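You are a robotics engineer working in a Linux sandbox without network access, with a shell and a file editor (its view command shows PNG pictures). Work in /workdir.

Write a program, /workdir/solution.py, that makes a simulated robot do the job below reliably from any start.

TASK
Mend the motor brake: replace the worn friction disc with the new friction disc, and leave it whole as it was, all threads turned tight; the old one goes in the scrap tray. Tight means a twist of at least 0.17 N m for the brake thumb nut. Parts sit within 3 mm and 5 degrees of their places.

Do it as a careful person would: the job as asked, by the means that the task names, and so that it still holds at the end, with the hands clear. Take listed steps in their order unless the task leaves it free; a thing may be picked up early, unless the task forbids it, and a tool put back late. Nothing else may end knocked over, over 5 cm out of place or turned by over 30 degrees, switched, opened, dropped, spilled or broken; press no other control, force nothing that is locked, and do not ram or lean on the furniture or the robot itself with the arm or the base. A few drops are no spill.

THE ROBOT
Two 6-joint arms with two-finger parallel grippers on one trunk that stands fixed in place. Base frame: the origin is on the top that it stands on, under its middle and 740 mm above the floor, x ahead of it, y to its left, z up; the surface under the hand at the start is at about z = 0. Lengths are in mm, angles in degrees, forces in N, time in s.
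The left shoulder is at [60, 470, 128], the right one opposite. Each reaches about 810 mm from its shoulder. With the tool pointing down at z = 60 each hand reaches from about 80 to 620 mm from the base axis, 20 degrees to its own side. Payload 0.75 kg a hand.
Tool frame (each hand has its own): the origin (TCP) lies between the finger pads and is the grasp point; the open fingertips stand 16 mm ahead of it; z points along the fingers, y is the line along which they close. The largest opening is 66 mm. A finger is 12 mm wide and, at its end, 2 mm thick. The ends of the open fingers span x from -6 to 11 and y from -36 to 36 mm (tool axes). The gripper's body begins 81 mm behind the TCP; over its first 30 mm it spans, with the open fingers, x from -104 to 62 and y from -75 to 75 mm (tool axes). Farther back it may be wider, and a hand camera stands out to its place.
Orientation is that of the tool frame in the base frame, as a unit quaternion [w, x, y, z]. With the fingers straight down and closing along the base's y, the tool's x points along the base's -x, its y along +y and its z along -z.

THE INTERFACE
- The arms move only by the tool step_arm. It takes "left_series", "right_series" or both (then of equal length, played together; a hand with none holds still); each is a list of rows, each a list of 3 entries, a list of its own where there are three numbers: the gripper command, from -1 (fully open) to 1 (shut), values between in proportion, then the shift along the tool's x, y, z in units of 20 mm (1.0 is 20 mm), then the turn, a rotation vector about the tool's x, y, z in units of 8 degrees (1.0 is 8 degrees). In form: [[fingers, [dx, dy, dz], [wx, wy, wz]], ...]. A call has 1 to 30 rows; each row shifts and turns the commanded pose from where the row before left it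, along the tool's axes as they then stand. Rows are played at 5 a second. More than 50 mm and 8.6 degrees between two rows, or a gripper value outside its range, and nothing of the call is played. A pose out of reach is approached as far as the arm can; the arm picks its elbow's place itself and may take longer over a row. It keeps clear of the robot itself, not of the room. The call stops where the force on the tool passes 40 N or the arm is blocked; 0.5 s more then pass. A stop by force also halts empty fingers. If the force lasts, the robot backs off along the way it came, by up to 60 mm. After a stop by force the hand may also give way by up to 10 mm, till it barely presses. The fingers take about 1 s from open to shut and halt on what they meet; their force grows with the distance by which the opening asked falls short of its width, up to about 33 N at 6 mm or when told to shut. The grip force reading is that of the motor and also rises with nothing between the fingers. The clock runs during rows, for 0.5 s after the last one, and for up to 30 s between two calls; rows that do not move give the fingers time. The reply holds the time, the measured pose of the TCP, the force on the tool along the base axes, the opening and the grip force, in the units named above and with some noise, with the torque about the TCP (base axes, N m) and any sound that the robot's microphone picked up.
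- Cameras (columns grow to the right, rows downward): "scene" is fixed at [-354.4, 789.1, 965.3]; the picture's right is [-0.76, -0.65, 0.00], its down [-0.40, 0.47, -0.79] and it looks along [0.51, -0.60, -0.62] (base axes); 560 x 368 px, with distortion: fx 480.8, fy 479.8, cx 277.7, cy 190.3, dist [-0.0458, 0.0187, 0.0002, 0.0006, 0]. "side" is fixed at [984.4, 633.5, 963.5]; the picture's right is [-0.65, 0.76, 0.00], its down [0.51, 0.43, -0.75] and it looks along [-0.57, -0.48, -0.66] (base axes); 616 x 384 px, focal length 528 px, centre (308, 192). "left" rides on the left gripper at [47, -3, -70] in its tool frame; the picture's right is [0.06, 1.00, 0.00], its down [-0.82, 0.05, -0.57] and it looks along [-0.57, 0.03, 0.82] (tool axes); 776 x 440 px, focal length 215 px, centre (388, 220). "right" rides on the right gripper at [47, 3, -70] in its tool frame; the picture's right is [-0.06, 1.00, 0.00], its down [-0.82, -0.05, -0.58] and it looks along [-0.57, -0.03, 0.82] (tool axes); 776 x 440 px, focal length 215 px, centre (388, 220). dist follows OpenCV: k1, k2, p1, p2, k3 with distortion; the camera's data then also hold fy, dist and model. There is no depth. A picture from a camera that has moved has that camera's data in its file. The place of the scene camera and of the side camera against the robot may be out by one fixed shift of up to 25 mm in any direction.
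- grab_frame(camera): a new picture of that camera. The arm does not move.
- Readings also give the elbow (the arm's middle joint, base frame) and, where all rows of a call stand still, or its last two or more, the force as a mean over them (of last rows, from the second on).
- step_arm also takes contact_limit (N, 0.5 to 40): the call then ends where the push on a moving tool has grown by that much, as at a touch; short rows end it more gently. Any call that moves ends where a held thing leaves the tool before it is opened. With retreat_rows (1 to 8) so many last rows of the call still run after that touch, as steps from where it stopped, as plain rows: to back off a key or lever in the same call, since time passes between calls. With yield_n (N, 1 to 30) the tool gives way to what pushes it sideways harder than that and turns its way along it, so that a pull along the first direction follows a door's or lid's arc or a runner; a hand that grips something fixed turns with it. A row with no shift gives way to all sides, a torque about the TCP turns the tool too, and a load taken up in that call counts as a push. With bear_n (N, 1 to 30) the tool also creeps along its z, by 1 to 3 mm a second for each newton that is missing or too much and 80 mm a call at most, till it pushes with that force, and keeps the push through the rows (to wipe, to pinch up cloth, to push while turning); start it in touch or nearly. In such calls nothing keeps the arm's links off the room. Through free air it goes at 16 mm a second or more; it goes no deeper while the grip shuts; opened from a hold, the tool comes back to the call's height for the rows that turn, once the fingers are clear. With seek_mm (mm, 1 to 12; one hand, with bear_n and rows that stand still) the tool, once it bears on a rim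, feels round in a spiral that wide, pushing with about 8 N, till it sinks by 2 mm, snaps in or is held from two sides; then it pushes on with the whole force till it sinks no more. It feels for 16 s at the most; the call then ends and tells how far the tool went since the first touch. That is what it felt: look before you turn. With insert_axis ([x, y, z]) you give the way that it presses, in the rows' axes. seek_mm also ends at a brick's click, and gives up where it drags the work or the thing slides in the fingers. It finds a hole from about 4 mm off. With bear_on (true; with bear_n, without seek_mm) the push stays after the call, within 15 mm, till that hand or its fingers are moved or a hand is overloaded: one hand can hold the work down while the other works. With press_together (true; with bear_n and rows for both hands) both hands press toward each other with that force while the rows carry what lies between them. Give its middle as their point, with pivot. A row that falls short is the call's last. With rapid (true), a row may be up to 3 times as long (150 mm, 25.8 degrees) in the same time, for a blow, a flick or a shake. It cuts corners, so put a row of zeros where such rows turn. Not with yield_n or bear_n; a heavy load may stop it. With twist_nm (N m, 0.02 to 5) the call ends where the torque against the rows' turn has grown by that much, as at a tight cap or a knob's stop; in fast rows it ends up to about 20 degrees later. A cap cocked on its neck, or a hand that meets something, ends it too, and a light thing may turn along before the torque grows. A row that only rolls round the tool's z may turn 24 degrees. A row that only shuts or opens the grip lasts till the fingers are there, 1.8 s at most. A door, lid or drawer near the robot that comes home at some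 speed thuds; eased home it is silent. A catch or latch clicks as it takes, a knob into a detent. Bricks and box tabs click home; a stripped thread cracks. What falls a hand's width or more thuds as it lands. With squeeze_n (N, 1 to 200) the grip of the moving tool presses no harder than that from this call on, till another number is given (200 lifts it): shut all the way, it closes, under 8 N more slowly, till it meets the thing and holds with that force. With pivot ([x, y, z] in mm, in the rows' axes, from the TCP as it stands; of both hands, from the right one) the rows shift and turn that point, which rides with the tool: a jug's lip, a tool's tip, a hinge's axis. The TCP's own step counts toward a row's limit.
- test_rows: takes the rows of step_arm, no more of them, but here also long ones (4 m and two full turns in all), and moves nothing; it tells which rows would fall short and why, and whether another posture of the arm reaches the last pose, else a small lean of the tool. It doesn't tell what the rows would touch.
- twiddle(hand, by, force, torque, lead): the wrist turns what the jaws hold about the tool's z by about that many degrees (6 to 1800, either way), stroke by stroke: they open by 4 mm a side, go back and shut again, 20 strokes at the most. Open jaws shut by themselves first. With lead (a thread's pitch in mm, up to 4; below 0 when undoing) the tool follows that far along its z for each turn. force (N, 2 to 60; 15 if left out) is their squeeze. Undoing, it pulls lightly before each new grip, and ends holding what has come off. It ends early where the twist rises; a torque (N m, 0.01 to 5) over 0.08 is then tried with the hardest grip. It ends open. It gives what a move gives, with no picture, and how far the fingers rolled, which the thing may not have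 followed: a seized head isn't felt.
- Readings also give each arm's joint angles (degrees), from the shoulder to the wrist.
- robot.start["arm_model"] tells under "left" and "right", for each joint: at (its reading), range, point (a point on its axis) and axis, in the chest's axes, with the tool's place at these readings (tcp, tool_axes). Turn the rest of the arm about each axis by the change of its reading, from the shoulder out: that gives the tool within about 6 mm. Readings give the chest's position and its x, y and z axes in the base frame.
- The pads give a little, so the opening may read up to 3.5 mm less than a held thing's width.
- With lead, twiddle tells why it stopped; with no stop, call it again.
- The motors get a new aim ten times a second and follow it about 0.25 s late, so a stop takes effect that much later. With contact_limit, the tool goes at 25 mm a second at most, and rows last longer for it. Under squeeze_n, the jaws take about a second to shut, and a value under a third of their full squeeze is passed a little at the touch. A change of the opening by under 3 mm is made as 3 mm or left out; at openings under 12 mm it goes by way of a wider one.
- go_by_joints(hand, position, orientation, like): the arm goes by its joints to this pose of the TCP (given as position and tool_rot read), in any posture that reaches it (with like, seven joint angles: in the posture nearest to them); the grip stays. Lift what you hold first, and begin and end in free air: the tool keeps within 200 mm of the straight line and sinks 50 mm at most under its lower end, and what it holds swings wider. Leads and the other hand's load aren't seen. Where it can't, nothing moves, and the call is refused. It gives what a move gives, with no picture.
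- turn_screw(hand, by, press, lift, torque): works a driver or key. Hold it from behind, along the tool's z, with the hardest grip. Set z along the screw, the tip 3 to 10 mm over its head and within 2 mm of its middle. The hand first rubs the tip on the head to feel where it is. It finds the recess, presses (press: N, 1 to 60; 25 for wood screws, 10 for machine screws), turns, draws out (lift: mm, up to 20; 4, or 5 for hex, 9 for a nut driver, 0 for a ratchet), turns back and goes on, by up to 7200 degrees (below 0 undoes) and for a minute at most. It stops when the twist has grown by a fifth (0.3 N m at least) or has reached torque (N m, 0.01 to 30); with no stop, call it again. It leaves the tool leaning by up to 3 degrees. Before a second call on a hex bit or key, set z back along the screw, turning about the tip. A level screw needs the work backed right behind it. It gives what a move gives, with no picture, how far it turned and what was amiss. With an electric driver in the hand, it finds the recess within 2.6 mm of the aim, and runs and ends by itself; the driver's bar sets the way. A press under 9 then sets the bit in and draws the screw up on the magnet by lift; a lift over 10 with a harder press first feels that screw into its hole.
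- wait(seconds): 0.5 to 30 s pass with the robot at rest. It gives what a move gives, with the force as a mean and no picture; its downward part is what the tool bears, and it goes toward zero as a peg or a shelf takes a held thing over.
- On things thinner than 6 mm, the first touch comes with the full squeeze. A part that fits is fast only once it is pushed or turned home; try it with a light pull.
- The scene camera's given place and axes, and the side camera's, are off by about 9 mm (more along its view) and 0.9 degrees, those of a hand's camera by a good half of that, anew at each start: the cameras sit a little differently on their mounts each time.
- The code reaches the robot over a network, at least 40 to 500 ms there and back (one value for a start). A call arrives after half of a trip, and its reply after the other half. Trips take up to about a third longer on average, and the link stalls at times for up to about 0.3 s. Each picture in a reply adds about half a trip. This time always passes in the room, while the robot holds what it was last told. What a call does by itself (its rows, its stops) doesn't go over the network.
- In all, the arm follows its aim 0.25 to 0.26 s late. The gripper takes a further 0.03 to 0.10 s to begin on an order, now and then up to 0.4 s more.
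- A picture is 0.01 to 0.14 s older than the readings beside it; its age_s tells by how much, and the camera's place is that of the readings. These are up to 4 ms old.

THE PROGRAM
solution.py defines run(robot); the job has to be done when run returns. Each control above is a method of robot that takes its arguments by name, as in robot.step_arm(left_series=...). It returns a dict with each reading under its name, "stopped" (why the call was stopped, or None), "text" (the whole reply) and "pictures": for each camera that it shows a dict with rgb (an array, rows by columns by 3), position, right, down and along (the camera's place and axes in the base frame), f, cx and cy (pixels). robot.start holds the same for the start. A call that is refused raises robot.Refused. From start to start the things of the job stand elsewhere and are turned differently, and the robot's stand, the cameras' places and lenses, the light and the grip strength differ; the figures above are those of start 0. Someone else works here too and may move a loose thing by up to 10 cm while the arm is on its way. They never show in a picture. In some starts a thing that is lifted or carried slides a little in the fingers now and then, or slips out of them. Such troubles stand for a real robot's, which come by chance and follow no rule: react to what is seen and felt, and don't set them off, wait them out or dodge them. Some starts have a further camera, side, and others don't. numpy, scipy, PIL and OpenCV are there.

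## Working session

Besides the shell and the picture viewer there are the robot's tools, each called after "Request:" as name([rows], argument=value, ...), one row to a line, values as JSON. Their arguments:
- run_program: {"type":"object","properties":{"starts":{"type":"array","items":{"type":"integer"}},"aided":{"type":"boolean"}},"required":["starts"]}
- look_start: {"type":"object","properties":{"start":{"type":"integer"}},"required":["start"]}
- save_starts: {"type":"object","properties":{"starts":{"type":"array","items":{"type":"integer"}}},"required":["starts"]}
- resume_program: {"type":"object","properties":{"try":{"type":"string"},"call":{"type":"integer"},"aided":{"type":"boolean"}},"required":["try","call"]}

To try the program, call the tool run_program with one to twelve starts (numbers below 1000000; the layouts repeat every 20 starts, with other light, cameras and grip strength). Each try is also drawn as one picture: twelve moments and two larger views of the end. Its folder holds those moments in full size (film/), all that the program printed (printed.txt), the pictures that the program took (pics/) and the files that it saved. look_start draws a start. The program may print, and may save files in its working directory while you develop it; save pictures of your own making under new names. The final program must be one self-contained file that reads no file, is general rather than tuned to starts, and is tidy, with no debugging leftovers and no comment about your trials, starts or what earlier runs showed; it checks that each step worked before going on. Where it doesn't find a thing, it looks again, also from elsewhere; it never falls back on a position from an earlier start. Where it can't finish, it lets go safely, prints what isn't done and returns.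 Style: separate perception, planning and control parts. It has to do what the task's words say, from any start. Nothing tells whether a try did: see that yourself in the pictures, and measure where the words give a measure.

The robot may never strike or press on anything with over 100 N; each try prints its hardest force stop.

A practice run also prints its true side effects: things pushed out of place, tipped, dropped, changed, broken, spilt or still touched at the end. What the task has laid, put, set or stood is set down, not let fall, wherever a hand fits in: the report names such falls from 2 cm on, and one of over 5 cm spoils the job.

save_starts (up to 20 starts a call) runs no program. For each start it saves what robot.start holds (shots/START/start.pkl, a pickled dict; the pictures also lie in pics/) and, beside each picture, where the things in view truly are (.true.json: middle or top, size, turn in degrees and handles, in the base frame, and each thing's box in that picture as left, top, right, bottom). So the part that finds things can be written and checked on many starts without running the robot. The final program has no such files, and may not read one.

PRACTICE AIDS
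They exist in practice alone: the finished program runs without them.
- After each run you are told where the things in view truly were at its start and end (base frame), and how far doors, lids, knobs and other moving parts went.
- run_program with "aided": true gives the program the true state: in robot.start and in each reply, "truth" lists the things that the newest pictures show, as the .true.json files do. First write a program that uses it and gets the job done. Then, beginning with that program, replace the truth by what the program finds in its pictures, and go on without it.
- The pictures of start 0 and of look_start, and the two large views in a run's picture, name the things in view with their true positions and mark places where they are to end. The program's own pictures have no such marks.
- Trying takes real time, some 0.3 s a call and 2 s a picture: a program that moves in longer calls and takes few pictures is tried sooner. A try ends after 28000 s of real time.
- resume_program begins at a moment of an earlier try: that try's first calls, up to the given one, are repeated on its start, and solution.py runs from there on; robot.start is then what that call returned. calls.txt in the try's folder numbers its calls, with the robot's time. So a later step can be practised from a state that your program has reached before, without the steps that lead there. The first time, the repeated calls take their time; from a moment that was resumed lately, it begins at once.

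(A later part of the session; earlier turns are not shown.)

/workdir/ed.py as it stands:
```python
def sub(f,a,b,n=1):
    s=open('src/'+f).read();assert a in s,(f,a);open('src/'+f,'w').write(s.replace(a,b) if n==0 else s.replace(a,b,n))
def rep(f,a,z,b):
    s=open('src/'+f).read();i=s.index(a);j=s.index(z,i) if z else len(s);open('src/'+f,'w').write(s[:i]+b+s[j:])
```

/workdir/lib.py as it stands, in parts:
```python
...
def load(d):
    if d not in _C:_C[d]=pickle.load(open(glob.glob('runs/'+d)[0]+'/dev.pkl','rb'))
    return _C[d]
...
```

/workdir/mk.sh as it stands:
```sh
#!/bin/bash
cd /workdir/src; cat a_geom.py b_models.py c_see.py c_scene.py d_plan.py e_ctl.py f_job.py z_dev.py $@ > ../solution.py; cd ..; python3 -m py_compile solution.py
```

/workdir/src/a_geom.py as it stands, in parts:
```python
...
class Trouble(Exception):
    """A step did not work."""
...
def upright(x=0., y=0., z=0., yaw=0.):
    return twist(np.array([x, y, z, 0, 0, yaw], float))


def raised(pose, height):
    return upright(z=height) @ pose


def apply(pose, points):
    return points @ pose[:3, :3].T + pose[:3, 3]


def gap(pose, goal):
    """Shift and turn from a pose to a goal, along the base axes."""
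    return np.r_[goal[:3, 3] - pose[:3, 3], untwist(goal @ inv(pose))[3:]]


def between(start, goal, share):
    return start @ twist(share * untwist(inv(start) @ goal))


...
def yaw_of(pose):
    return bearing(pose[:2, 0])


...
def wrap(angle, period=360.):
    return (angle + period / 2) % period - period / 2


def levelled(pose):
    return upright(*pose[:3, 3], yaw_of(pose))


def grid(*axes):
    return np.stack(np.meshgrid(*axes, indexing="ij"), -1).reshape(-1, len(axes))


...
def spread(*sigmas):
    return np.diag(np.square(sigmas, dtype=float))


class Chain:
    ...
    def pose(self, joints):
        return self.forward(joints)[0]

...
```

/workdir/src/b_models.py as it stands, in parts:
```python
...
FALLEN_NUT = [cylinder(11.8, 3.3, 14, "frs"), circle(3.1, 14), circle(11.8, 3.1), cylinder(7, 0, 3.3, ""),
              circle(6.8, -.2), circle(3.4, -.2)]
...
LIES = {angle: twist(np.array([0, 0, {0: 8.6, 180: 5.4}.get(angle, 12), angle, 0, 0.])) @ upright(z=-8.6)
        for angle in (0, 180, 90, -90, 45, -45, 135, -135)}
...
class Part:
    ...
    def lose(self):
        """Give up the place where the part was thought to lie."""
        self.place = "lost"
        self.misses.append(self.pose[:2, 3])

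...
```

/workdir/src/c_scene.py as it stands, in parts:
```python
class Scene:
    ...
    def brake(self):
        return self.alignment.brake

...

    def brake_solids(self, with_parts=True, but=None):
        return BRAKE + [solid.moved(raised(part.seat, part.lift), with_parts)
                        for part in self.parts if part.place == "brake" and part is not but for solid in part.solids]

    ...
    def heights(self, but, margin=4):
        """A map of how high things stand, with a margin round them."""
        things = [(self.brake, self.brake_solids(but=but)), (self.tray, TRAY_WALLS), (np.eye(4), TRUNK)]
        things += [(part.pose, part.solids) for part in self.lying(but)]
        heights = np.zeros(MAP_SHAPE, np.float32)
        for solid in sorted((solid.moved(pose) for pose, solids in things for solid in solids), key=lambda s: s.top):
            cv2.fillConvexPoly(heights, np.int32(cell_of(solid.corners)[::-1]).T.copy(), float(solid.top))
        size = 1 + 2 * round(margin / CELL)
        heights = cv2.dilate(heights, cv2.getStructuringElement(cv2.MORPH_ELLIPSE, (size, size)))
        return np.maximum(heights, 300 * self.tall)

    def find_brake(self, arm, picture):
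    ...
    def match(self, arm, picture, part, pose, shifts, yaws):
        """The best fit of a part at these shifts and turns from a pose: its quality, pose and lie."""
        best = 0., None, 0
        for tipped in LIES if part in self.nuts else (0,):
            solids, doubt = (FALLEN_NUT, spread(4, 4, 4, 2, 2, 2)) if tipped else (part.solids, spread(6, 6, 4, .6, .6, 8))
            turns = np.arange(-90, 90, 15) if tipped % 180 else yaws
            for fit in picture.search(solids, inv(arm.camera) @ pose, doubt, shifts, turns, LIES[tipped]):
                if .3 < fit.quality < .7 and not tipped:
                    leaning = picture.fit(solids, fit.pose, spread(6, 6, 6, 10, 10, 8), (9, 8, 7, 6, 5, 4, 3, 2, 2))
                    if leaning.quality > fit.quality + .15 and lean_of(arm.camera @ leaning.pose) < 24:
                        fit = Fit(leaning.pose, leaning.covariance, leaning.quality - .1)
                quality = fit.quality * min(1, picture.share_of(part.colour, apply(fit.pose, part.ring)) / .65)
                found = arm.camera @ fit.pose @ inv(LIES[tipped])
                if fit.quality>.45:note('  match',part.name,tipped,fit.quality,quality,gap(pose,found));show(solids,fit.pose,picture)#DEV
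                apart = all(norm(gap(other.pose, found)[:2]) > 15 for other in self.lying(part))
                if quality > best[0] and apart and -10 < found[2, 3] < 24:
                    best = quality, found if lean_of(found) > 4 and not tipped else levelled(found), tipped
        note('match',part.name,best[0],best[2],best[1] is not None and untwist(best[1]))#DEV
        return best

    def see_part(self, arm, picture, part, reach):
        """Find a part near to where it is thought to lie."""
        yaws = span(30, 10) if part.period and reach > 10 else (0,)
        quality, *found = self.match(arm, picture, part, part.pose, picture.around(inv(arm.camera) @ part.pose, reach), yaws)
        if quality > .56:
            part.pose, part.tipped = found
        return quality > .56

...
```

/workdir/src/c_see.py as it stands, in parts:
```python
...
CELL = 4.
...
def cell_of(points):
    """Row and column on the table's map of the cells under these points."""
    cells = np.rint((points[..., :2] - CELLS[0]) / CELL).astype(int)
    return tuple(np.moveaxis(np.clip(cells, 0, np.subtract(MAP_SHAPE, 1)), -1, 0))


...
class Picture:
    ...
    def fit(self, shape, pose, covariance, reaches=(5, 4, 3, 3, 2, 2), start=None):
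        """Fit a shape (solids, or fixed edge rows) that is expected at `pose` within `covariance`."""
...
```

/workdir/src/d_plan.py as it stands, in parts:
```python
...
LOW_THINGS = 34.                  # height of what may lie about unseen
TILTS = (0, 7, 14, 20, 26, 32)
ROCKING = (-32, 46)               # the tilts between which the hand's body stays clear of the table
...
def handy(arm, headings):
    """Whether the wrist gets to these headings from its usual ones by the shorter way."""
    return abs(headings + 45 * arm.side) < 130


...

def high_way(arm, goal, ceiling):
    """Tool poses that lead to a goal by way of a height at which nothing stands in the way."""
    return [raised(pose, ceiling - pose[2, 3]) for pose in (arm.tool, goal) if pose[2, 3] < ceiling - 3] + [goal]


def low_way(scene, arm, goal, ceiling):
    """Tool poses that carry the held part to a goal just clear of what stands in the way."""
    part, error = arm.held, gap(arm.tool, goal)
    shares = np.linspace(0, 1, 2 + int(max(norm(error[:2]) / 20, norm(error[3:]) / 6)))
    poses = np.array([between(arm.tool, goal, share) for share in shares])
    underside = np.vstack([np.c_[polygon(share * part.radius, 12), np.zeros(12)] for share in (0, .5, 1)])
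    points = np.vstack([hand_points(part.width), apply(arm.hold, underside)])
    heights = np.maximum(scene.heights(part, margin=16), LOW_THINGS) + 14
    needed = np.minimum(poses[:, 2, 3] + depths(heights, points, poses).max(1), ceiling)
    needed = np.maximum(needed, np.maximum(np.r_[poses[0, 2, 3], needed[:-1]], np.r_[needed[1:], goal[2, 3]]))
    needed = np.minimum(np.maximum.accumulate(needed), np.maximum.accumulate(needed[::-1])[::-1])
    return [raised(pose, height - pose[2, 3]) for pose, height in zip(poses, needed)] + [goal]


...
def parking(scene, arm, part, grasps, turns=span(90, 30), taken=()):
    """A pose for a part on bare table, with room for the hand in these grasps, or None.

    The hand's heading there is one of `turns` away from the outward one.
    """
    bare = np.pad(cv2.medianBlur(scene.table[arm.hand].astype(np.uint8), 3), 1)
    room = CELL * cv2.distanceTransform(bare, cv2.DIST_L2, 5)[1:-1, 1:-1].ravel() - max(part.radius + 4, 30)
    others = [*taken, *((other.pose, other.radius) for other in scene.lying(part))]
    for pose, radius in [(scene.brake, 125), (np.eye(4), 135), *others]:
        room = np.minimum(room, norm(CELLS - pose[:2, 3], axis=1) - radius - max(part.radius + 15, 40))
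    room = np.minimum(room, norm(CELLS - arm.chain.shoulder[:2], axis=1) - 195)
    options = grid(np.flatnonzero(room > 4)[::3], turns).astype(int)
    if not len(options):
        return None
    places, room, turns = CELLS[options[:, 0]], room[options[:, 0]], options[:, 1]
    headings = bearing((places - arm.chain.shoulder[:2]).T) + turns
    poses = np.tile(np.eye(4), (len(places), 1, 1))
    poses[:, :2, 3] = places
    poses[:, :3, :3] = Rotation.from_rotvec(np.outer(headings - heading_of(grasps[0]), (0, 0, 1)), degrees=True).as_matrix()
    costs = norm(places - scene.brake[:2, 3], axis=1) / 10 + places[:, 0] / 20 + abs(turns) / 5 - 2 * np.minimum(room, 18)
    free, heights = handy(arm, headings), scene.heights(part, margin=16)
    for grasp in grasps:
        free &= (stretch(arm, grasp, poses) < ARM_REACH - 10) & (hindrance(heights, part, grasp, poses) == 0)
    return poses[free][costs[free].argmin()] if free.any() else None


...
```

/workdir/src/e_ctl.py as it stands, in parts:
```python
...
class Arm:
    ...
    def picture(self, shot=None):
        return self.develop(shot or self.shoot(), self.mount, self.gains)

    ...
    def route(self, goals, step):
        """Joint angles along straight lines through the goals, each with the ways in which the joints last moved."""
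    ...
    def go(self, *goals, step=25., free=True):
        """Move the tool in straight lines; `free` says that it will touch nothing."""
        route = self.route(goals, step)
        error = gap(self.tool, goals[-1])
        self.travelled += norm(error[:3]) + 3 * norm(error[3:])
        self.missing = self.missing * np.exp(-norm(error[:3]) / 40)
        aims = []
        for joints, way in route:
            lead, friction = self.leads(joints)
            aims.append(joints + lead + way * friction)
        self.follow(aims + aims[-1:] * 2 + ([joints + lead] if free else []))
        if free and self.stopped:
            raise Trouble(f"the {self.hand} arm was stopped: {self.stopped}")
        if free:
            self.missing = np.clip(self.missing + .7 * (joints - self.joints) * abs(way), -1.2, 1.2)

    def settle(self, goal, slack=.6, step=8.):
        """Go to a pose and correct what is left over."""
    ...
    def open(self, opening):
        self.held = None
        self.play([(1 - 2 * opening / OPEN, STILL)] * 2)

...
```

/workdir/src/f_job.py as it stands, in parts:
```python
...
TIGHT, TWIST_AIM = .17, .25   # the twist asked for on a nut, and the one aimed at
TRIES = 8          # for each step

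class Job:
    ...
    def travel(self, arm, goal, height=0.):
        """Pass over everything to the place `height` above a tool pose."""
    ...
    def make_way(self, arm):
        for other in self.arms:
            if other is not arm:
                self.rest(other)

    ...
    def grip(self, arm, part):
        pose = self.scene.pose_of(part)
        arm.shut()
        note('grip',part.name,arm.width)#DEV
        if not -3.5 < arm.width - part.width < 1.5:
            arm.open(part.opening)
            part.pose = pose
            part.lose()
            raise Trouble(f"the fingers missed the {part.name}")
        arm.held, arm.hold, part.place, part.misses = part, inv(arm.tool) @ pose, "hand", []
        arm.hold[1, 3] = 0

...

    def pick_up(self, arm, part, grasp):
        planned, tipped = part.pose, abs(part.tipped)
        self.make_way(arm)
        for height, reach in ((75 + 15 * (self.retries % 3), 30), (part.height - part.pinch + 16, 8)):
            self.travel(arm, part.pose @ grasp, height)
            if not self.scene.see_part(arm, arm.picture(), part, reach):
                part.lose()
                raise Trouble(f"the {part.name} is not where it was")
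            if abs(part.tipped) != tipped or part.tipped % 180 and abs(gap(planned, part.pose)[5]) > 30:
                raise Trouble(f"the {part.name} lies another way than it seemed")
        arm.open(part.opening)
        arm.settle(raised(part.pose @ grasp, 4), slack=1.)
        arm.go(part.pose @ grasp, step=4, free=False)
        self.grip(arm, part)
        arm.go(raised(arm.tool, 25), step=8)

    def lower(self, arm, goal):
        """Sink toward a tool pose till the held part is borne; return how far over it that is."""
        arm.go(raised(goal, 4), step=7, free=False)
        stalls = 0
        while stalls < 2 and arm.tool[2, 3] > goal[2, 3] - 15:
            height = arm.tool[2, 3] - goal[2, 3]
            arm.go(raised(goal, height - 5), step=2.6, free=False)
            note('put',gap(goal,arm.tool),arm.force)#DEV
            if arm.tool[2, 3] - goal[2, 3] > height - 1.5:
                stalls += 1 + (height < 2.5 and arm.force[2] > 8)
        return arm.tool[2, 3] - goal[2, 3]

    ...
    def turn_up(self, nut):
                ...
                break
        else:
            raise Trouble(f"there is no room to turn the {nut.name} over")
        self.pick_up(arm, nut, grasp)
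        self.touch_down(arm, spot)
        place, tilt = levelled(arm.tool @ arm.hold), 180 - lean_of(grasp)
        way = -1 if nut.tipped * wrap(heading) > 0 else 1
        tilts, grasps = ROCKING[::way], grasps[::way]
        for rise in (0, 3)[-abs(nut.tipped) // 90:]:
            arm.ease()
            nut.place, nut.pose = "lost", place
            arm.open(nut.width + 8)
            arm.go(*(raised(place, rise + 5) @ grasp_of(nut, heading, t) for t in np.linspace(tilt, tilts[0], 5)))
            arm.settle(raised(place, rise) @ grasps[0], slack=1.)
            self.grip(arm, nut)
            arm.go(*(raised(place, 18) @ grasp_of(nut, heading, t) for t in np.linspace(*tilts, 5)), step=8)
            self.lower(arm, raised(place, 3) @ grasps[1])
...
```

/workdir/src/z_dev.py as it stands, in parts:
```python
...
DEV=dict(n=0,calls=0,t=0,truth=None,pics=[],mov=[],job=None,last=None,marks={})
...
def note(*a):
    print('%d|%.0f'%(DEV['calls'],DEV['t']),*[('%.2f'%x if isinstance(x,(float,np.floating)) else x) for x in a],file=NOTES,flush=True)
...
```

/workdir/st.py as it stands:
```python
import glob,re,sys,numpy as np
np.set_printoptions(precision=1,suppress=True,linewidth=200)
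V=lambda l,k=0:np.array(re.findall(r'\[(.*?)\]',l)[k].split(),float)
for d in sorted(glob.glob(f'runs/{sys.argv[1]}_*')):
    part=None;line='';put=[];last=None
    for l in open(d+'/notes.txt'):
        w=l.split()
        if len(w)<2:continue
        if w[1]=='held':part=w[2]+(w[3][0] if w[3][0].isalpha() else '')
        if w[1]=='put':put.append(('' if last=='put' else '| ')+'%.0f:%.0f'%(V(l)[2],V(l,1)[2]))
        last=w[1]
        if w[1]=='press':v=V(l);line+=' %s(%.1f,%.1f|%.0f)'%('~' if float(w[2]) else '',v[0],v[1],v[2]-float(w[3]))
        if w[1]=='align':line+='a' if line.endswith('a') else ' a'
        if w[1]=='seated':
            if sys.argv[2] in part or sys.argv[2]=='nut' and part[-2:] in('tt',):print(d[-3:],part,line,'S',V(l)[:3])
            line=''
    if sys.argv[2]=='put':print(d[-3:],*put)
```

```bash
cd /workdir && python3 - <<'EOF'
from ed import *
rep('c_scene.py',"        for tipped in LIES if part in self.nuts","            turns =",'''        for tipped in LIES if part in self.nuts else (0,):
            if tipped % 90 and best[0] > .8:
                break
            slack = 8 if tipped % 90 else 2
            solids, doubt = (FALLEN_NUT, spread(4, 4, 4, *[slack] * 3)) if tipped else (part.solids, spread(6, 6, 4, .6, .6, 8))
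''')
sub('c_scene.py',"apply(fit.pose, part.ring)) / .65)\n","apply(fit.pose, part.ring)) / .65)\n                quality -= .1 * bool(tipped % 90)\n")
sub('c_scene.py',"else levelled(found), tipped","else levelled(found, 12), tipped")
rep('a_geom.py',"def levelled","def grid",'''def levelled(pose, pivot=0.):
    """A pose made upright about the point that lies `pivot` along its z."""
    return upright(*pose[:3, 3] + pivot * (pose[:3, 2] - (0, 0, 1)), yaw_of(pose))


''')
rep('f_job.py',"    def pick_up","        arm.open(part.opening)\n        arm.settle(raised",'''    def pick_up(self, arm, part, grasp):
        """Take a part from the table.  Only the nearer of two looks tells how a nut lies."""
        yaw, tipped = yaw_of(part.pose), part.tipped
        self.make_way(arm)
        for height, reach in ((75 + 15 * (self.retries % 3), 30), (part.height - part.pinch + 16, 8)):
            if part in self.scene.nuts:
                part.pose = upright(*part.pose[:3, 3], yaw)
            self.travel(arm, part.pose @ grasp, height)
            if not self.scene.see_part(arm, arm.picture(), part, reach):
                part.lose()
                raise Trouble(f"the {part.name} is not where it was")
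        if part.tipped and not tipped or part.tipped % 180 and abs(wrap(yaw_of(part.pose) - yaw)) > 30:
            raise Trouble(f"the {part.name} lies another way than it seemed")
''')
sub('f_job.py',"for rise in (0, 3)[-abs(nut.tipped) // 90:]:","for rise in {180: (0, 3), 90: (3,)}.get(abs(nut.tipped), ()):")
sub('f_job.py',"TRIES = 8 ","TRIES = 12")
sub('f_job.py',"arm.go(raised(goal, height - 5), step=2.6, free=False)","arm.go(raised(goal, height - (5 if height > 3 else 3.6)), step=2.6, free=False)")
sub('f_job.py',"stalls += 1 + (height < 2.5 and arm.force[2] > 8)","stalls += 1 + (arm.force[2] > (8 if height < 2.5 else 14))")
EOF
./mk.sh; ls shots | head -50; python3 - <<'EOF'
import json,glob
for s in range(20):
    f=glob.glob(f'/workdir/shots/{s}/pics/*scene*.true.json')
    if not f:continue
    T=json.load(open(f[0]));T=T if isinstance(T,list) else T.get('things',T)
    if s==17:print(T)
EOF
```

```text
0
1
10
11
12
13
14
15
16
17
18
19
2
3
4
5
6
7
8
9
[{'name': 'new friction disc', 'centre': [254.0, 256.0, 17.0], 'size': [52.0, 52.0, 9.0], 'yaw': -76.0, 'tilt': 0, 'foot_top_z': [12.0, 21.0], 'box': [146, 284, 177, 310]}, {'name': 'brake armature', 'centre': [245.0, 50.0, 71.0], 'size': [101.0, 58.0, 8.0], 'yaw': -90.0, 'tilt': 0, 'foot_top_z': [67.0, 75.0], 'box': [235, 219, 279, 242]}, {'name': 'brake magnet', 'centre': [245.0, 50.0, 89.0], 'size': [99.0, 58.0, 26.0], 'yaw': -90.0, 'tilt': 0, 'foot_top_z': [76.0, 102.0], 'box': [235, 217, 279, 238]}, {'name': 'brake thumb nut', 'centre': [245.0, 91.0, 109.0], 'size': [24.0, 24.0, 14.0], 'yaw': -90.0, 'tilt': 0, 'foot_top_z': [102.0, 116.0], 'box': [232, 216, 246, 227]}, {'name': 'brake thumb nut', 'centre': [245.0, 9.0, 109.0], 'size': [24.0, 24.0, 14.0], 'yaw': -90.0, 'tilt': 0, 'foot_top_z': [102.0, 116.0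]}, {'name': 'white brake fan', 'centre': [245.0, 50.0, 138.0], 'size': [104.0, 104.0, 32.0], 'yaw': -90.0, 'tilt': 0, 'foot_top_z': [122.0, 154.0], 'box': [229, 186, 286, 223]}, {'name': 'worn friction disc', 'centre': [245.0, 50.0, 63.0], 'size': [52.0, 52.0, 9.0], 'yaw': -90.0, 'tilt': 0, 'foot_top_z': [58.0, 67.0], 'box': [247, 235, 272, 243]}, {'name': 'scrap', 'top': [245.0, -200.0, 5.0], 'size': [148.0, 108.0], 'yaw': -90.0}, {'name': 'scrap tray', 'centre': [245.0, -200.0, 18.0], 'size': [160.0, 120.0, 35.0], 'yaw': -90.0, 'tilt': 0, 'foot_top_z': [0.0, 35.0], 'box': [301, 176, 392, 238]}, {'name': 'brake leaflet', 'centre': [501.0, 87.0, 133.0], 'size': [420.0, 193.0, 265.0], 'yaw': -80.0, 'tilt': 0, 'foot_top_z': [0.0, 265.0], 'box': [73, 76, 270, 274]}]
```

```bash
cd /workdir && cat > t_leaf.py <<'EOF'
from lib import *
import json,sys
def leaflet(s):
    for f in glob.glob(f'/workdir/shots/{s%20}/pics/*.true.json'):
        T=json.load(open(f));T=T if isinstance(T,list) else T.get('things',T)
        for t in T:
            if 'leaflet' in t['name']:return t
if __name__=='__main__':
    for s in range(20):
        names={}
        for f in glob.glob(f'/workdir/shots/{s}/pics/*.true.json'):
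            T=json.load(open(f));T=T if isinstance(T,list) else T.get('things',T)
            for t in T:names[t['name']]=t
        print(s,names['white brake fan']['centre'][:2],leaflet(s)['centre'][:2],leaflet(s)['yaw'],[(n,t.get('centre',t.get('top'))) for n,t in names.items() if not any(w in n for w in('brake','disc','scrap'))])
EOF
python3 t_leaf.py; python3 t_map.py 019_start117 018_start112 018_start110 019_start127 | grep -v pick
```

```text
0 [295.0, 0.0] [513.0, 271.0] -85.0 []
1 [295.0, 0.0] [519.0, 102.0] -95.0 []
2 [245.0, 0.0] [503.0, 243.0] -105.0 []
3 [295.0, 0.0] [629.0, 117.0] -79.0 []
4 [295.0, 0.0] [542.0, 255.0] -89.0 []
5 [245.0, 50.0] [540.0, 161.0] -110.0 [('slot nut', [585.0, -474.0, 15.0]), ('hex nut', [585.0, -599.0, 11.0]), ('parts bin', [615.0, -450.0, 40.0])]
6 [295.0, -50.0] [507.0, 184.0] -96.0 []
7 [195.0, 100.0] [428.0, 245.0] -106.0 [('hex nut', [575.0, -513.0, 11.0]), ('slot nut', [575.0, -388.0, 15.0]), ('parts bin', [565.0, -400.0, 40.0])]
8 [295.0, -50.0] [590.0, 70.0] -74.0 []
9 [295.0, 0.0] [601.0, 167.0] -73.0 []
10 [295.0, -50.0] [493.0, 121.0] -89.0 []
11 [295.0, 0.0] [530.0, 95.0] -101.0 []
12 [245.0, 50.0] [432.0, 350.0] -85.0 []
13 [295.0, 0.0] [574.0, 75.0] -85.0 []
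14 [295.0, -50.0] [582.0, -5.0] -94.0 []
15 [295.0, 0.0] [519.0, 193.0] -89.0 []
16 [295.0, 100.0] [562.0, 161.0] -99.0 []
17 [245.0, 50.0] [501.0, 87.0] -80.0 []
18 [245.0, 50.0] [502.0, 319.0] -105.0 [('slot nut', [585.0, -474.0, 15.0]), ('hex nut', [585.0, -599.0, 11.0]), ('parts bin', [615.0, -450.0, 40.0])]
19 [195.0, 0.0] [516.0, 126.0] -102.0 []
019_start117 fan left 0 (array([316., 396.]), 0)
019_start117 left thumb nut left 0 (array([148., 272.]), 0)
019_start117 right thumb nut left 0 (array([152., 200.]), 0)
019_start117 magnet left 0 (array([464., 404.]), 0)
019_start117 armature right 14 (array([ 404., -200.]), 0)
   turn left [148. 276.]
   turn right [ 392. -312.]
018_start112 fan right 14 (array([396., -92.]), 0)
018_start112 left thumb nut left 0 (array([260., 408.]), -90)
018_start112 right thumb nut left 0 (array([232., 340.]), -30)
018_start112 magnet right 14 (array([ 388., -232.]), 0)
018_start112 armature right 7 (array([ 248., -360.]), 0)
   turn left [268. 464.]
   turn right [ 368. -344.]
018_start110 fan right 0 (array([ 456., -240.]), 0)
018_start110 left thumb nut right 0 (array([ 176., -260.]), 0)
018_start110 right thumb nut right 0 (array([ 168., -188.]), 0)
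018_start110 magnet right 0 (array([ 276., -468.]), 0)
018_start110 armature right 0 (array([ 456., -384.]), 0)
   turn left [196. 120.]
   turn right [ 488. -488.]
019_start127 fan right 20 (array([344., -56.]), 0)
019_start127 left thumb nut left 0 (array([276., 452.]), 0)
019_start127 right thumb nut left 0 (array([268., 376.]), 0)
019_start127 magnet right 20 (array([ 220., -316.]), 0)
019_start127 armature right 20 (array([ 452., -140.]), 0)
   turn left [296. 444.]
   turn right [ 360. -260.]
```

View /workdir/v/a.png

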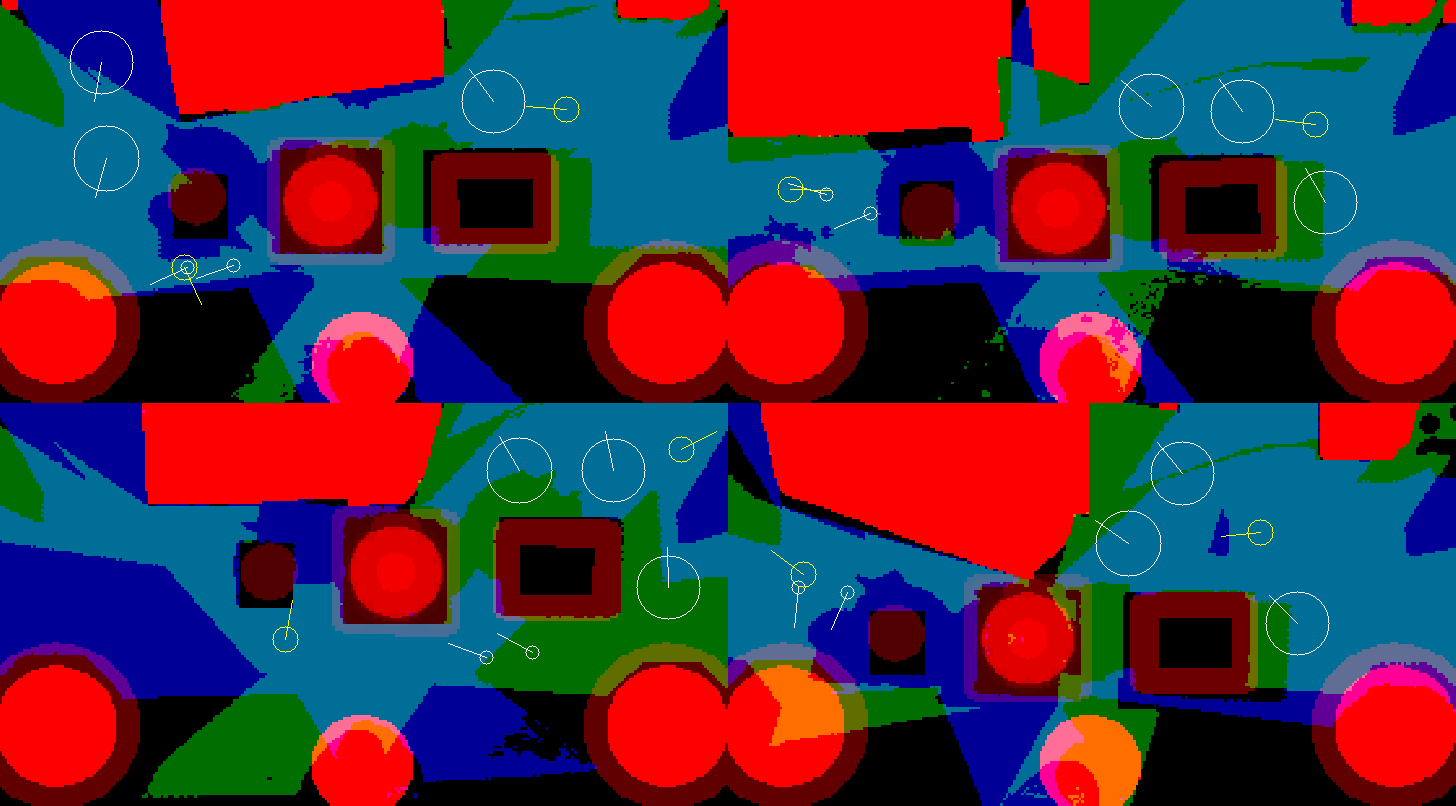

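```bash
cd /workdir && python3 - <<'EOF'
from ed import *
sub('c_scene.py','''    def brake_solids(self''','''    def berths(self, places):
        """How far these places are from the tall things."""
        return CELL * cv2.distanceTransform(np.uint8(~self.tall), cv2.DIST_L2, 5)[cell_of(places)]

    def brake_solids(self''')
sub('c_scene.py','''        heights = cv2.dilate(heights, cv2.getStructuringElement(cv2.MORPH_ELLIPSE, (size, size)))
        return np.maximum(heights, 300 * self.tall)
''','''        heights[self.tall] = 300
        return cv2.dilate(heights, cv2.getStructuringElement(cv2.MORPH_ELLIPSE, (size, size)))
''')
rep('d_plan.py','def high_way','    underside =','''def level_way(scene, start, goal):
    """Poses on a line from a start to a goal, bowed toward the robot as far as tall things demand."""
    error = gap(start, goal)
    shares = np.linspace(0, 1, 2 + int(max(norm(error[:2]) / 24, norm(error[3:]) / 6)))
    line = np.array([between(start, goal, share) for share in shares])
    for bow in range(0, 121, 30):
        poses = line.copy()
        poses[:, 0, 3] -= bow * np.sin(np.pi * shares)
        berths = scene.berths(poses[:, :3, 3])
        if berths.min() > min(berths[0], berths[-1], BERTH) - 10:
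            break
    return poses


def high_way(scene, arm, goal, ceiling):
    """Tool poses that lead to a goal by way of a height at which only tall things stand in the way."""
    return [*level_way(scene, *(raised(pose, max(0, ceiling - pose[2, 3])) for pose in (arm.tool, goal))), goal]


def low_way(scene, arm, goal, ceiling):
    """Tool poses that carry the held part to a goal just clear of what stands in the way."""
    part, poses = arm.held, level_way(scene, arm.tool, goal)
''')
sub('d_plan.py',"TILTS = (0,","BERTH = 130.                      # from the TCP to tall things, where there is room for it\nTILTS = (0,")
sub('d_plan.py','''    free, heights = handy(arm, headings), scene.heights(part, margin=16)
''','''    berths = scene.berths(np.linspace(places, scene.brake[:2, 3], 12))
    costs += np.maximum(BERTH - berths[0], 0) / 4
    free, heights = handy(arm, headings) & (berths.min(0) > .6 * min(berths[-1, 0], BERTH)), scene.heights(part, margin=16)
''')
sub('f_job.py',"high_way(arm, goal, ceiling)","high_way(self.scene, arm, goal, ceiling)")
EOF
./mk.sh; python3 t_map.py 019_start117 018_start112 018_start110 019_start127 | grep -v pick
```

```text
019_start117 fan left 0 (array([304., 408.]), 0)
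019_start117 left thumb nut left 0 (array([148., 272.]), 0)
019_start117 right thumb nut left 0 (array([152., 200.]), 0)
019_start117 magnet right 14 (array([ 400., -244.]), 0)
019_start117 armature right 14 (array([ 256., -364.]), 0)
   turn left [148. 276.]
   turn right [ 376. -356.]
018_start112 fan right 14 (array([ 392., -124.]), 0)
018_start112 left thumb nut left 0 (array([248., 396.]), -60)
018_start112 right thumb nut left 0 (array([220., 336.]), -30)
018_start112 magnet right 14 (array([ 244., -356.]), 0)
018_start112 armature right 7 (array([ 392., -268.]), 0)
   turn left False
   turn right [ 360. -380.]
018_start110 fan right 0 (array([ 456., -252.]), 0)
018_start110 left thumb nut right 0 (array([ 176., -260.]), 0)
018_start110 right thumb nut right 0 (array([ 168., -188.]), 0)
018_start110 magnet right 0 (array([ 276., -468.]), 0)
018_start110 armature right 0 (array([ 452., -400.]), 0)
   turn left [196. 120.]
   turn right [ 504. -496.]
019_start127 fan right 20 (array([ 340., -112.]), 0)
019_start127 left thumb nut left 0 (array([272., 484.]), 0)
019_start127 right thumb nut left 0 (array([252., 384.]), 0)
019_start127 magnet right 20 (array([ 220., -316.]), 0)
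019_start127 armature right 20 (array([ 352., -292.]), 0)
   turn left [292. 464.]
   turn right [ 296. -392.]
```

View /workdir/v/a.png

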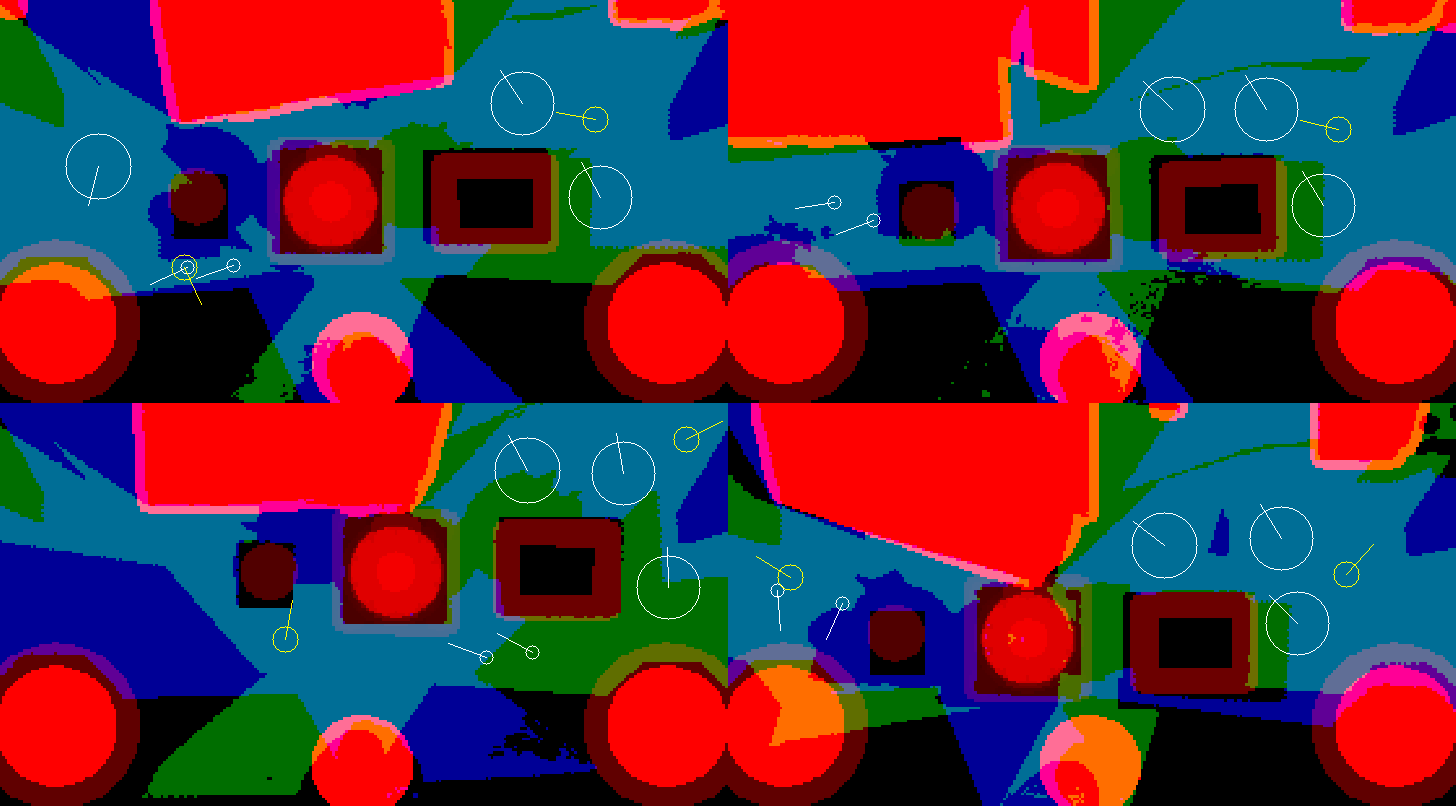

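```bash
cd /workdir && python3 - <<'EOF'
from ed import *
sub('c_scene.py','''        heights[self.tall] = 300
        return cv2.dilate(heights, cv2.getStructuringElement(cv2.MORPH_ELLIPSE, (size, size)))
''','''        heights = cv2.dilate(heights, cv2.getStructuringElement(cv2.MORPH_ELLIPSE, (size, size)))
        return np.maximum(heights, 300. * cv2.dilate(np.uint8(self.tall), np.ones((1, size))))
''')
EOF
./mk.sh; python3 t_map.py 017_start40 016_start21 018_start102 019_start103 019_start104 018_start106 018_start107 019_start108 019_start109 018_start110 019_start111 018_start112 019_start113 019_start114 019_start115 019_start116 019_start117 019_start118 018_start119 019_start127 017_start52 017_start47 2>&1 | grep -v pick | awk '{printf "%s", ($0 ~ /fan/ ? "\n" $1 " " : ""); $1=""; printf "%s |", $0}' | sed 's/thumb nut/nut/g; s/array//g; s/[]()[]//g; s/\.//g; s/  */ /g'
```

```text
017_start40 fan right 7 452, -152, 0 | left nut left 0 176, 140, 0 | right nut right 0 168, -132, 0 | magnet right 7 268, -408, 0 | armature right 7 460, -292, 0 | left 196 156 | right 168 -276 |
016_start21 fan right 7 452, -316, 0 | left nut left 0 180, 136, 0 | right nut right 0 176, -148, 0 | magnet right 7 480, -452, 0 | armature left 7 308, 320, 0 | left 196 156 | right 156 -280 |
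018_start102 fan right 0 408, -252, 0 | left nut left 0 160, 280, 0 | right nut right 0 376, -144, 0 | magnet right 0 268, -420, 0 | armature right 0 400, -396, 0 | left 204 288 | right 484 -332 |
019_start103 fan right 7 448, -180, 0 | left nut left 0 176, 144, 0 | right nut right 0 180, -160, 0 | magnet right 0 276, -416, 0 | armature right 0 448, -324, 0 | left 184 168 | right 388 -420 |
019_start104 fan left 7 184, 296, 0 | left nut left 0 172, 144, 0 | right nut right 0 168, -132, 0 | magnet left 7 328, 316, 0 | armature left 0 272, 444, 0 | left 188 168 | right 436 -160 |
018_start106 fan right 0 452, -232, 0 | left nut right 0 176, -276, 0 | right nut right 0 164, -188, 0 | magnet right 0 276, -480, 0 | armature right 0 456, -368, 0 | left 192 116 | right 516 -460 |
018_start107 fan right 20 344, -100, 0 | left nut left 0 272, 452, 0 | right nut left 0 260, 380, 0 | magnet right 20 224, -316, 0 | armature right 20 344, -240, 0 | left 272 452 | right 336 -352 |
019_start108 fan right 0 456, -208, 0 | left nut right 0 176, -240, 0 | right nut right 0 156, -164, 0 | magnet right 0 276, -480, 0 | armature right 0 464, -348, 0 | left 196 120 | right 508 -452 |
019_start109 fan left 7 184, 292, 0 | left nut left 0 172, 140, 0 | right nut right 0 168, -140, 0 | magnet left 7 316, 320, 0 | armature left 7 272, 448, 0 | left 192 168 | right 436 -164 |
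018_start110 fan right 0 456, -252, 0 | left nut right 0 176, -260, 0 | right nut right 0 168, -188, 0 | magnet right 0 276, -468, 0 | armature right 0 452, -400, 0 | left 196 120 | right 504 -496 |
019_start111 fan left 7 188, 292, 0 | left nut left 0 168, 136, 0 | right nut right 0 164, -120, 0 | magnet left 7 332, 316, 0 | armature left 7 272, 440, 0 | left 192 168 | right 168 -272 |
018_start112 fan right 14 392, -124, 0 | left nut left 0 260, 400, -60 | right nut left 0 220, 336, 0 | magnet right 14 244, -356, 0 | armature right 7 396, -260, 0 | left 268 472 | right 364 -364 |
019_start113 fan right 7 456, -280, 0 | left nut left 0 180, 140, 0 | right nut right 0 168, -140, 0 | magnet right 7 272, -420, 0 | armature right 0 464, -416, 0 | left 196 160 | right 168 -280 |
019_start114 fan right 0 464, -332, 0 | left nut right 0 180, -256, 0 | right nut right 0 176, -180, 0 | magnet right 0 272, -456, 0 | armature right 0 492, -464, 0 | left 176 128 | right 396 -432 |
019_start115 fan left 7 184, 288, 0 | left nut left 0 172, 136, 0 | right nut right 0 172, -136, 0 | magnet left 7 300, 356, 0 | armature left 7 280, 488, 0 | left 196 172 | right 436 -164 |
019_start116 fan left 0 268, 424, 0 | left nut left 0 380, 280, 0 | right nut left 0 168, 240, 0 | magnet left 0 396, 376, 0 | armature left 0 484, 468, 30 | left 192 304 | right 176 -244 |
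019_start117 fan left 0 312, 400, 0 | left nut left 0 148, 272, 0 | right nut left 0 152, 200, 0 | magnet right 14 244, -360, 0 | armature right 14 404, -248, 0 | left 148 276 | right 372 -360 |
019_start118 fan left 0 272, 428, 0 | left nut left 0 152, 268, 0 | right nut left 0 156, 204, 0 | magnet right 14 412, -152, 0 | armature right 14 248, -360, 0 | left 156 268 | right 404 -268 |
018_start119 fan right 0 348, -236, 0 | left nut left 0 284, 160, 0 | right nut right 0 316, -136, 0 | magnet right 0 268, -412, 0 | armature right 0 484, -224, 0 | left 292 192 | right 368 -344 |
019_start127 fan right 20 340, -112, 0 | left nut left 0 276, 452, 0 | right nut left 0 260, 384, 0 | magnet right 20 220, -316, 0 | armature right 20 352, -296, 0 | left 292 464 | right 296 -396 |
017_start52 fan right 14 392, -112, 0 | left nut left 0 256, 400, -60 | right nut left 0 220, 340, 0 | magnet right 14 248, -356, 0 | armature right 7 396, -248, 0 | left 264 472 | right 372 -360 |
017_start47 fan right 20 340, -112, 0 | left nut left 0 276, 452, 0 | right nut left 0 256, 380, 0 | magnet right 20 224, -316, 0 | armature right 20 340, -248, 0 | left 272 448 | right 324 -360 |
```

```bash
cd /workdir && grep -n "does not go on" runs/019_start108/notes.txt; awk -F'|' '$1>=505 && $1<=590' runs/019_start108/notes.txt | cut -c1-170 | grep -v "  match"| head -120
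```

```text
543:597|1148 TROUBLE the left thumb nut does not go on
506|986 twists [ 0.   -0.05  0.    0.    0.02  0.02  0.04 -0.01] 0.05 22.80
509|993 settle [ 0.32  0.06 -0.54 -0.25 -0.14  0.06]
510|996 stroke 0.03 23.10 [ 0.28 -0.74  0.84] [-4.7 -6.2 -0.7]
512|1002 stroke 0.12 23.10 [ 0.59 -0.49  0.94] [-0.5 -2.   0.5]
514|1007 stroke 0.16 23.10 [ 0.67 -0.39  1.84] [ 0.4  0.  -0.7]
516|1013 stroke 0.11 23.10 [ 0.09 -0.69  0.84] [-0.9 -2.7 -0.5]
518|1018 settle [ 0.16 -0.11 -0.92 -0.16  0.14  0.04]
526|1030 twists [0.   0.3  0.18 0.15 0.21 0.23 0.2  0.21] 0.05 22.60
529|1034 settle [-1.02 -0.22 -0.65 -0.24  0.32 -0.29]
530|1036 settle [ 0.91  1.07  0.9   0.01 -0.15  0.16]
531|1037 settle [-1.28 -0.46 -0.66 -0.31  0.41 -0.13]
532|1039 settle [ 0.86  0.24 -0.79 -0.07 -0.12  0.02]
533|1040 settle [-0.76  0.05 -1.28 -0.1   0.35  0.02]
535|1043 twists [0.   0.35] 0.05 22.70
539|1049 tight 0.28
540|1049 pic 60 right [294.91 -92.35 144.25]
540|1049 look right 0.86 [-0.06  0.15 -0.05 -0.01 -0.16  0.  ] off [ 1.7   0.2   0.15 -5.54  0.74  4.54] [293.98 -55.56  -0.75]
540|1049 on brake right thumb nut 0 0.92 1.00 [-0.2  -0.02 -0.87 -0.    0.03 -0.  ]
540|1049 on brake right thumb nut 4 0.89 1.00 [-0.17 -0.14 -0.59  0.03  0.02 -0.  ]
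540|1049 on brake right thumb nut 8 0.26 1.00 [ 0.2  -0.03  7.96  0.05  0.15  0.  ]
540|1049 check right thumb nut -0.87
540|1049 MARK refit right thumb nut cpu 19
542|1053 pic 61 right [ 188.24 -237.51   94.63]
542|1053 match left thumb nut 0.92 0 [ 183.79 -248.61   -2.38    0.      0.    -28.92]
544|1056 pic 62 right [ 186.65 -244.88   42.34]
544|1056 match left thumb nut 0.97 0 [ 182.59 -248.68   -0.49    0.      0.    -28.92]
546|1060 settle [-0.28 -1.19 -0.27 -0.05 -0.08 -0.14]
547|1061 settle [-0.82 -0.14 -0.48  0.36  0.15  0.  ]
549|1064 grip left thumb nut 22.60
552|1072 pic 63 right [296.23 -10.46 152.65]
552|1072 held left thumb nut 1.00 [ 0.71 -0.16 -0.53  0.01  0.09  0.  ]
552|1072 look right 0.81 [ 0.39 -0.17 -0.51 -0.07 -0.05 -0.01] off [ 1.69  0.24  0.18 -5.62  0.71  4.54] [294.07 -55.52  -0.75]
554|1074 pic 64 right [295.49 -10.65 140.79]
554|1074 held left thumb nut 1.00 [ 0.17  0.06 -0.18 -0.18  0.19  0.  ]
554|1074 look right 0.78 [ 0.46 -0.22 -0.09  0.03 -0.    0.01] off [ 1.63  0.22  0.23 -5.62  0.66  4.47] [294.22 -55.44  -0.73]
555|1076 align 12.00 [-1.79 -1.97  1.92  0.22 -0.18  0.11] [ 0.9  1.7 -2.2]
556|1078 align 12.00 [-0.69 -2.07 -1.32 -0.19  0.16  0.07] [ 8.7 13.5  3.5]
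557|1079 align 12.00 [ 0.59 -1.2  -1.47  0.03 -0.18  0.07] [-3.1 -6.5 -5.4]
558|1080 align 12.00 [-1.1  -0.11 -2.81  0.24  0.25 -0.02] [-5.4 -9.9 -5.5]
559|1082 align 12.00 [-0.61 -2.71 -3.21 -0.5   0.09 -0.01] [2.4 6.4 1.4]
560|1084 align 12.00 [-0.64 -1.5  -3.45 -0.11  0.15 -0.01] [ 0.   1.7 -0.4]
561|1085 align 12.00 [-1.02 -2.36 -3.11 -0.37  0.23  0.01] [-4.8 -8.  -5. ]
562|1087 press 0.00 9.00 [ 1.17  2.96 12.82 -0.16  0.03  0.01] [ -9.2 -16.1  -0.7]
563|1089 press 0.00 9.00 [ 1.66  4.52 12.93 -0.27  0.09  0.06] [ -8.2 -16.8   3.6]
565|1091 pic 65 right [295.03  -9.45 138.28]
565|1091 held left thumb nut 0.93 [ 0.05 -0.   -0.19  0.02  0.23 -0.  ]
565|1091 look right 0.84 [-0.05 -0.05 -0.02  0.01  0.03 -0.  ] off [ 1.62  0.2   0.26 -5.59  0.64  4.47] [294.24 -55.43  -0.73]
566|1093 align 12.00 [-1.17 -3.96  1.3  -0.13  0.   -0.2 ] [ 8.  14.2  2.5]
567|1094 align 12.00 [-1.21 -2.76 -2.72 -0.38  0.26  0.23] [-2.8 -6.4 -5.5]
568|1096 align 12.00 [-0.44 -1.62 -3.93 -0.18 -0.19  0.25] [-5.  -9.4 -5.2]
569|1098 align 12.00 [-2.53 -1.47 -3.21 -0.13  0.37 -0.26] [-4.7 -8.2 -5.1]
570|1099 align 12.00 [ 0.12 -2.11 -5.62 -0.11  0.09  0.22] [ -6.2 -11.2  -5.4]
571|1101 align 12.00 [-1.42 -2.79 -6.08 -0.46  0.28  0.15] [ -6.7 -12.2  -6.3]
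572|1103 align 12.00 [-0.85 -3.03 -3.09 -0.55  0.03 -0.3 ] [-3.8 -7.3 -5.2]
573|1105 press 0.00 9.00 [ 1.03  3.51 12.95  0.1   0.2   0.32] [ -8.4 -13.8   0. ]
575|1106 pic 66 right [295.74 -12.41 137.67]
575|1106 held left thumb nut 0.97 [ 0.08 -0.03 -0.28  0.12 -0.1  -0.  ]
575|1106 look right 0.84 [ 0.12 -0.07  0.02  0.01  0.01  0.01] off [ 1.6   0.2   0.27 -5.58  0.64  4.44] [294.23 -55.43  -0.73]
576|1108 align 12.00 [-1.06 -1.35 -3.27 -0.04  0.23 -0.07] [ -6.6 -10.7  -5.5]
577|1110 align 12.00 [-0.34 -1.95 -2.98 -0.21 -0.01 -0.06] [-2.8 -5.7 -3.2]
578|1111 align 12.00 [-1.18 -0.66 -2.23  0.17  0.24 -0.07] [ -6.4 -13.1  -4.9]
579|1113 align 12.00 [-0.56 -1.96 -4.72 -0.15  0.06 -0.06] [ -6.9 -13.6  -5.5]
580|1114 align 12.00 [-0.85 -2.2  -5.29 -0.22  0.12 -0.1 ] [ -5.8 -10.5  -3.2]
581|1116 align 12.00 [-1.3  -3.26 -3.48 -0.49  0.25  0.24] [-3.8 -8.4 -3.2]
582|1118 align 12.00 [-0.08 -0.86 -3.24  0.2  -0.1  -0.29] [-2.2 -4.  -0.5]
583|1120 press 0.00 9.00 [ 0.72  2.31 13.23 -0.26  0.13  0.27] [ -7.1 -11.8   2.7]
584|1122 press 0.00 9.00 [ 0.82  2.54 13.22 -0.26  0.12  0.32] [ -8.3 -15.4   7.8]
585|1126 press 1.20 9.00 [ 1.93  6.62 10.94 -0.05 -0.11  0.12] [-1.2  1.   9.4]
587|1128 pic 67 right [294.3   -8.76 136.69]
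587|1128 held left thumb nut 0.86 [ 1.16  0.06  0.08 -0.6  14.26  0.08]
587|1128 look right 0.82 [-0.05  0.22  0.02  0.03 -0.02  0.01] off [ 1.62  0.21  0.24 -5.58  0.62  4.45] [294.21 -55.44  -0.73]
588|1130 align 12.00 [-0.42 -2.92  1.4   0.14  0.09  0.28] [4.3 6.9 0. ]
589|1132 align 12.00 [-0.08 -2.59  0.22 -0.1  -0.04 -0.17] [ 1.7  3.5 -1.9]
590|1133 align 12.00 [-2.09 -2.74 -4.94 -0.18 -0.03 -0.01] [2.6 3.  0.4]
```

```bash
cd /workdir && python3 st.py 019 nut | cut -c1-330
```

```text
103 rightt  aa (0.5,-0.1|1) (0.3,-0.6|-2) S [ 0.3 -0.6  6.8]
103 leftt  aa (-0.7,0.1|1) (-0.6,0.1|0) ~(0.5,-0.4|-5) S [ 0.5 -0.4  4.4]
104 rightt  aa (0.1,-0.9|-2) S [ 0.2 -0.9  7.1]
104 leftt  a (1.1,0.5|-2) S [1.1 0.5 7.4]
108 rightt  aaaaa (0.3,-1.0|-2) S [ 0.2 -1.   6.3]
108 leftt  aaaaaaa (1.2,3.0|4) (1.7,4.5|4) aaaaaaa (1.0,3.5|4) aaaaaaa (0.7,2.3|4) (0.8,2.5|4) ~(1.9,6.6|2) aaaaaaa (0.6,1.8|2) (0.7,2.0|2) ~(1.8,3.8|2) aaaaa (-0.0,-0.1|1) (-0.1,1.4|-4) S [-0.3  1.5  4.5]
109 rightt  a (0.3,0.2|-0) (0.1,0.6|-2) S [0.1 0.6 6.5]
109 leftt  aaa (0.8,0.1|4) (0.7,0.5|3) ~(-0.2,0.7|-2) S [-0.2  0.8  7.4]
111 rightt  aa (-0.1,0.1|-3) S [-0.1 -0.   6. ]
113 rightt  aaaa (0.0,0.9|3) (0.1,1.0|3) ~(0.2,1.6|3) ~(0.8,2.4|3) aaa (-0.6,0.1|-1) S [-1.1 -0.1  6.1]
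113 leftt  aaaa (-0.2,0.1|-2) S [-0.3  0.1  7.5]
114 rightt  a (-0.2,0.2|3) (-0.2,0.2|3) ~(-0.5,-0.3|-2) S [-0.5 -0.4  7.4]
114 leftt  aa (-0.1,0.2|-2) S [-0.1  0.2  6.9]
115 rightt  aaa (-0.2,-0.2|-3) S [-0.2 -0.1  6.3]
115 leftt  aaaaaa (-0.2,0.6|4) (-0.3,0.7|3) ~(-0.9,1.0|-1) S [-0.9  1.   7.7]
116 rightt  aa (-0.2,-0.2|0) (0.2,-0.8|-0) (0.7,-1.1|-4) S [ 0.7 -1.1  4.2]
116 leftt  a (0.1,0.4|2) (0.2,0.6|-1) S [0.2 0.7 7.6]
117 rightt  aaaa (-0.2,-0.1|3) (-0.1,0.1|-1) S [-0.1  0.1  7.7]
117 leftt  aaaaaa (-0.5,0.6|1) (-0.6,0.9|-2) S [-0.6  0.9  7.4]
118 rightt  aaa (0.1,0.2|2) (0.3,0.2|-2) S [0.4 0.1 7.1]
118 leftt  aaa (0.4,-0.7|3) (0.8,-0.5|3) ~(0.6,0.0|-2) S [0.6 0.1 7.5]
127 rightt  aaaa (-0.3,-0.9|3) (-0.1,-0.8|2) ~(0.7,-0.4|-2) S [ 0.7 -0.4  6.7]
127 leftt  aaaaa (0.1,-0.0|1) (0.3,0.2|-2) S [0.4 0.3 7.4]
```

```bash
cd /workdir && python3 - <<'EOF'
from ed import *
sub('e_ctl.py',"        if free and self.stopped:\n","        if norm(error[:3])<9:note('   go',joints-self.joints,'way',way.astype(int),'asked',joints-j0,'miss',self.missing,free)#DEV\n        if free and self.stopped:\n")
sub('e_ctl.py',"        route = self.route(goals, step)\n","        route = self.route(goals, step)\n        j0=self.joints#DEV\n")
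EOF
python3 res.py 019_start108 540 "arm=j.fetch(s.nuts[0],s.brake@s.nuts[0].seat);;j.put_on(arm)" && ./mk.sh x_res.py; ls runs/019_start108; sed -n 538,542p runs/019_start108/calls.txt | cut -c1-200
```

```text
refit right thumb nut
calls.txt
dev.pkl
film
film.png
notes.txt
pics
printed.txt
solution.py
538 1047.1 s step_arm
539 1048.6 s step_arm
540 1048.8 s grab_frame
541 1052.8 s step_arm
542 1053.0 s grab_frame
```

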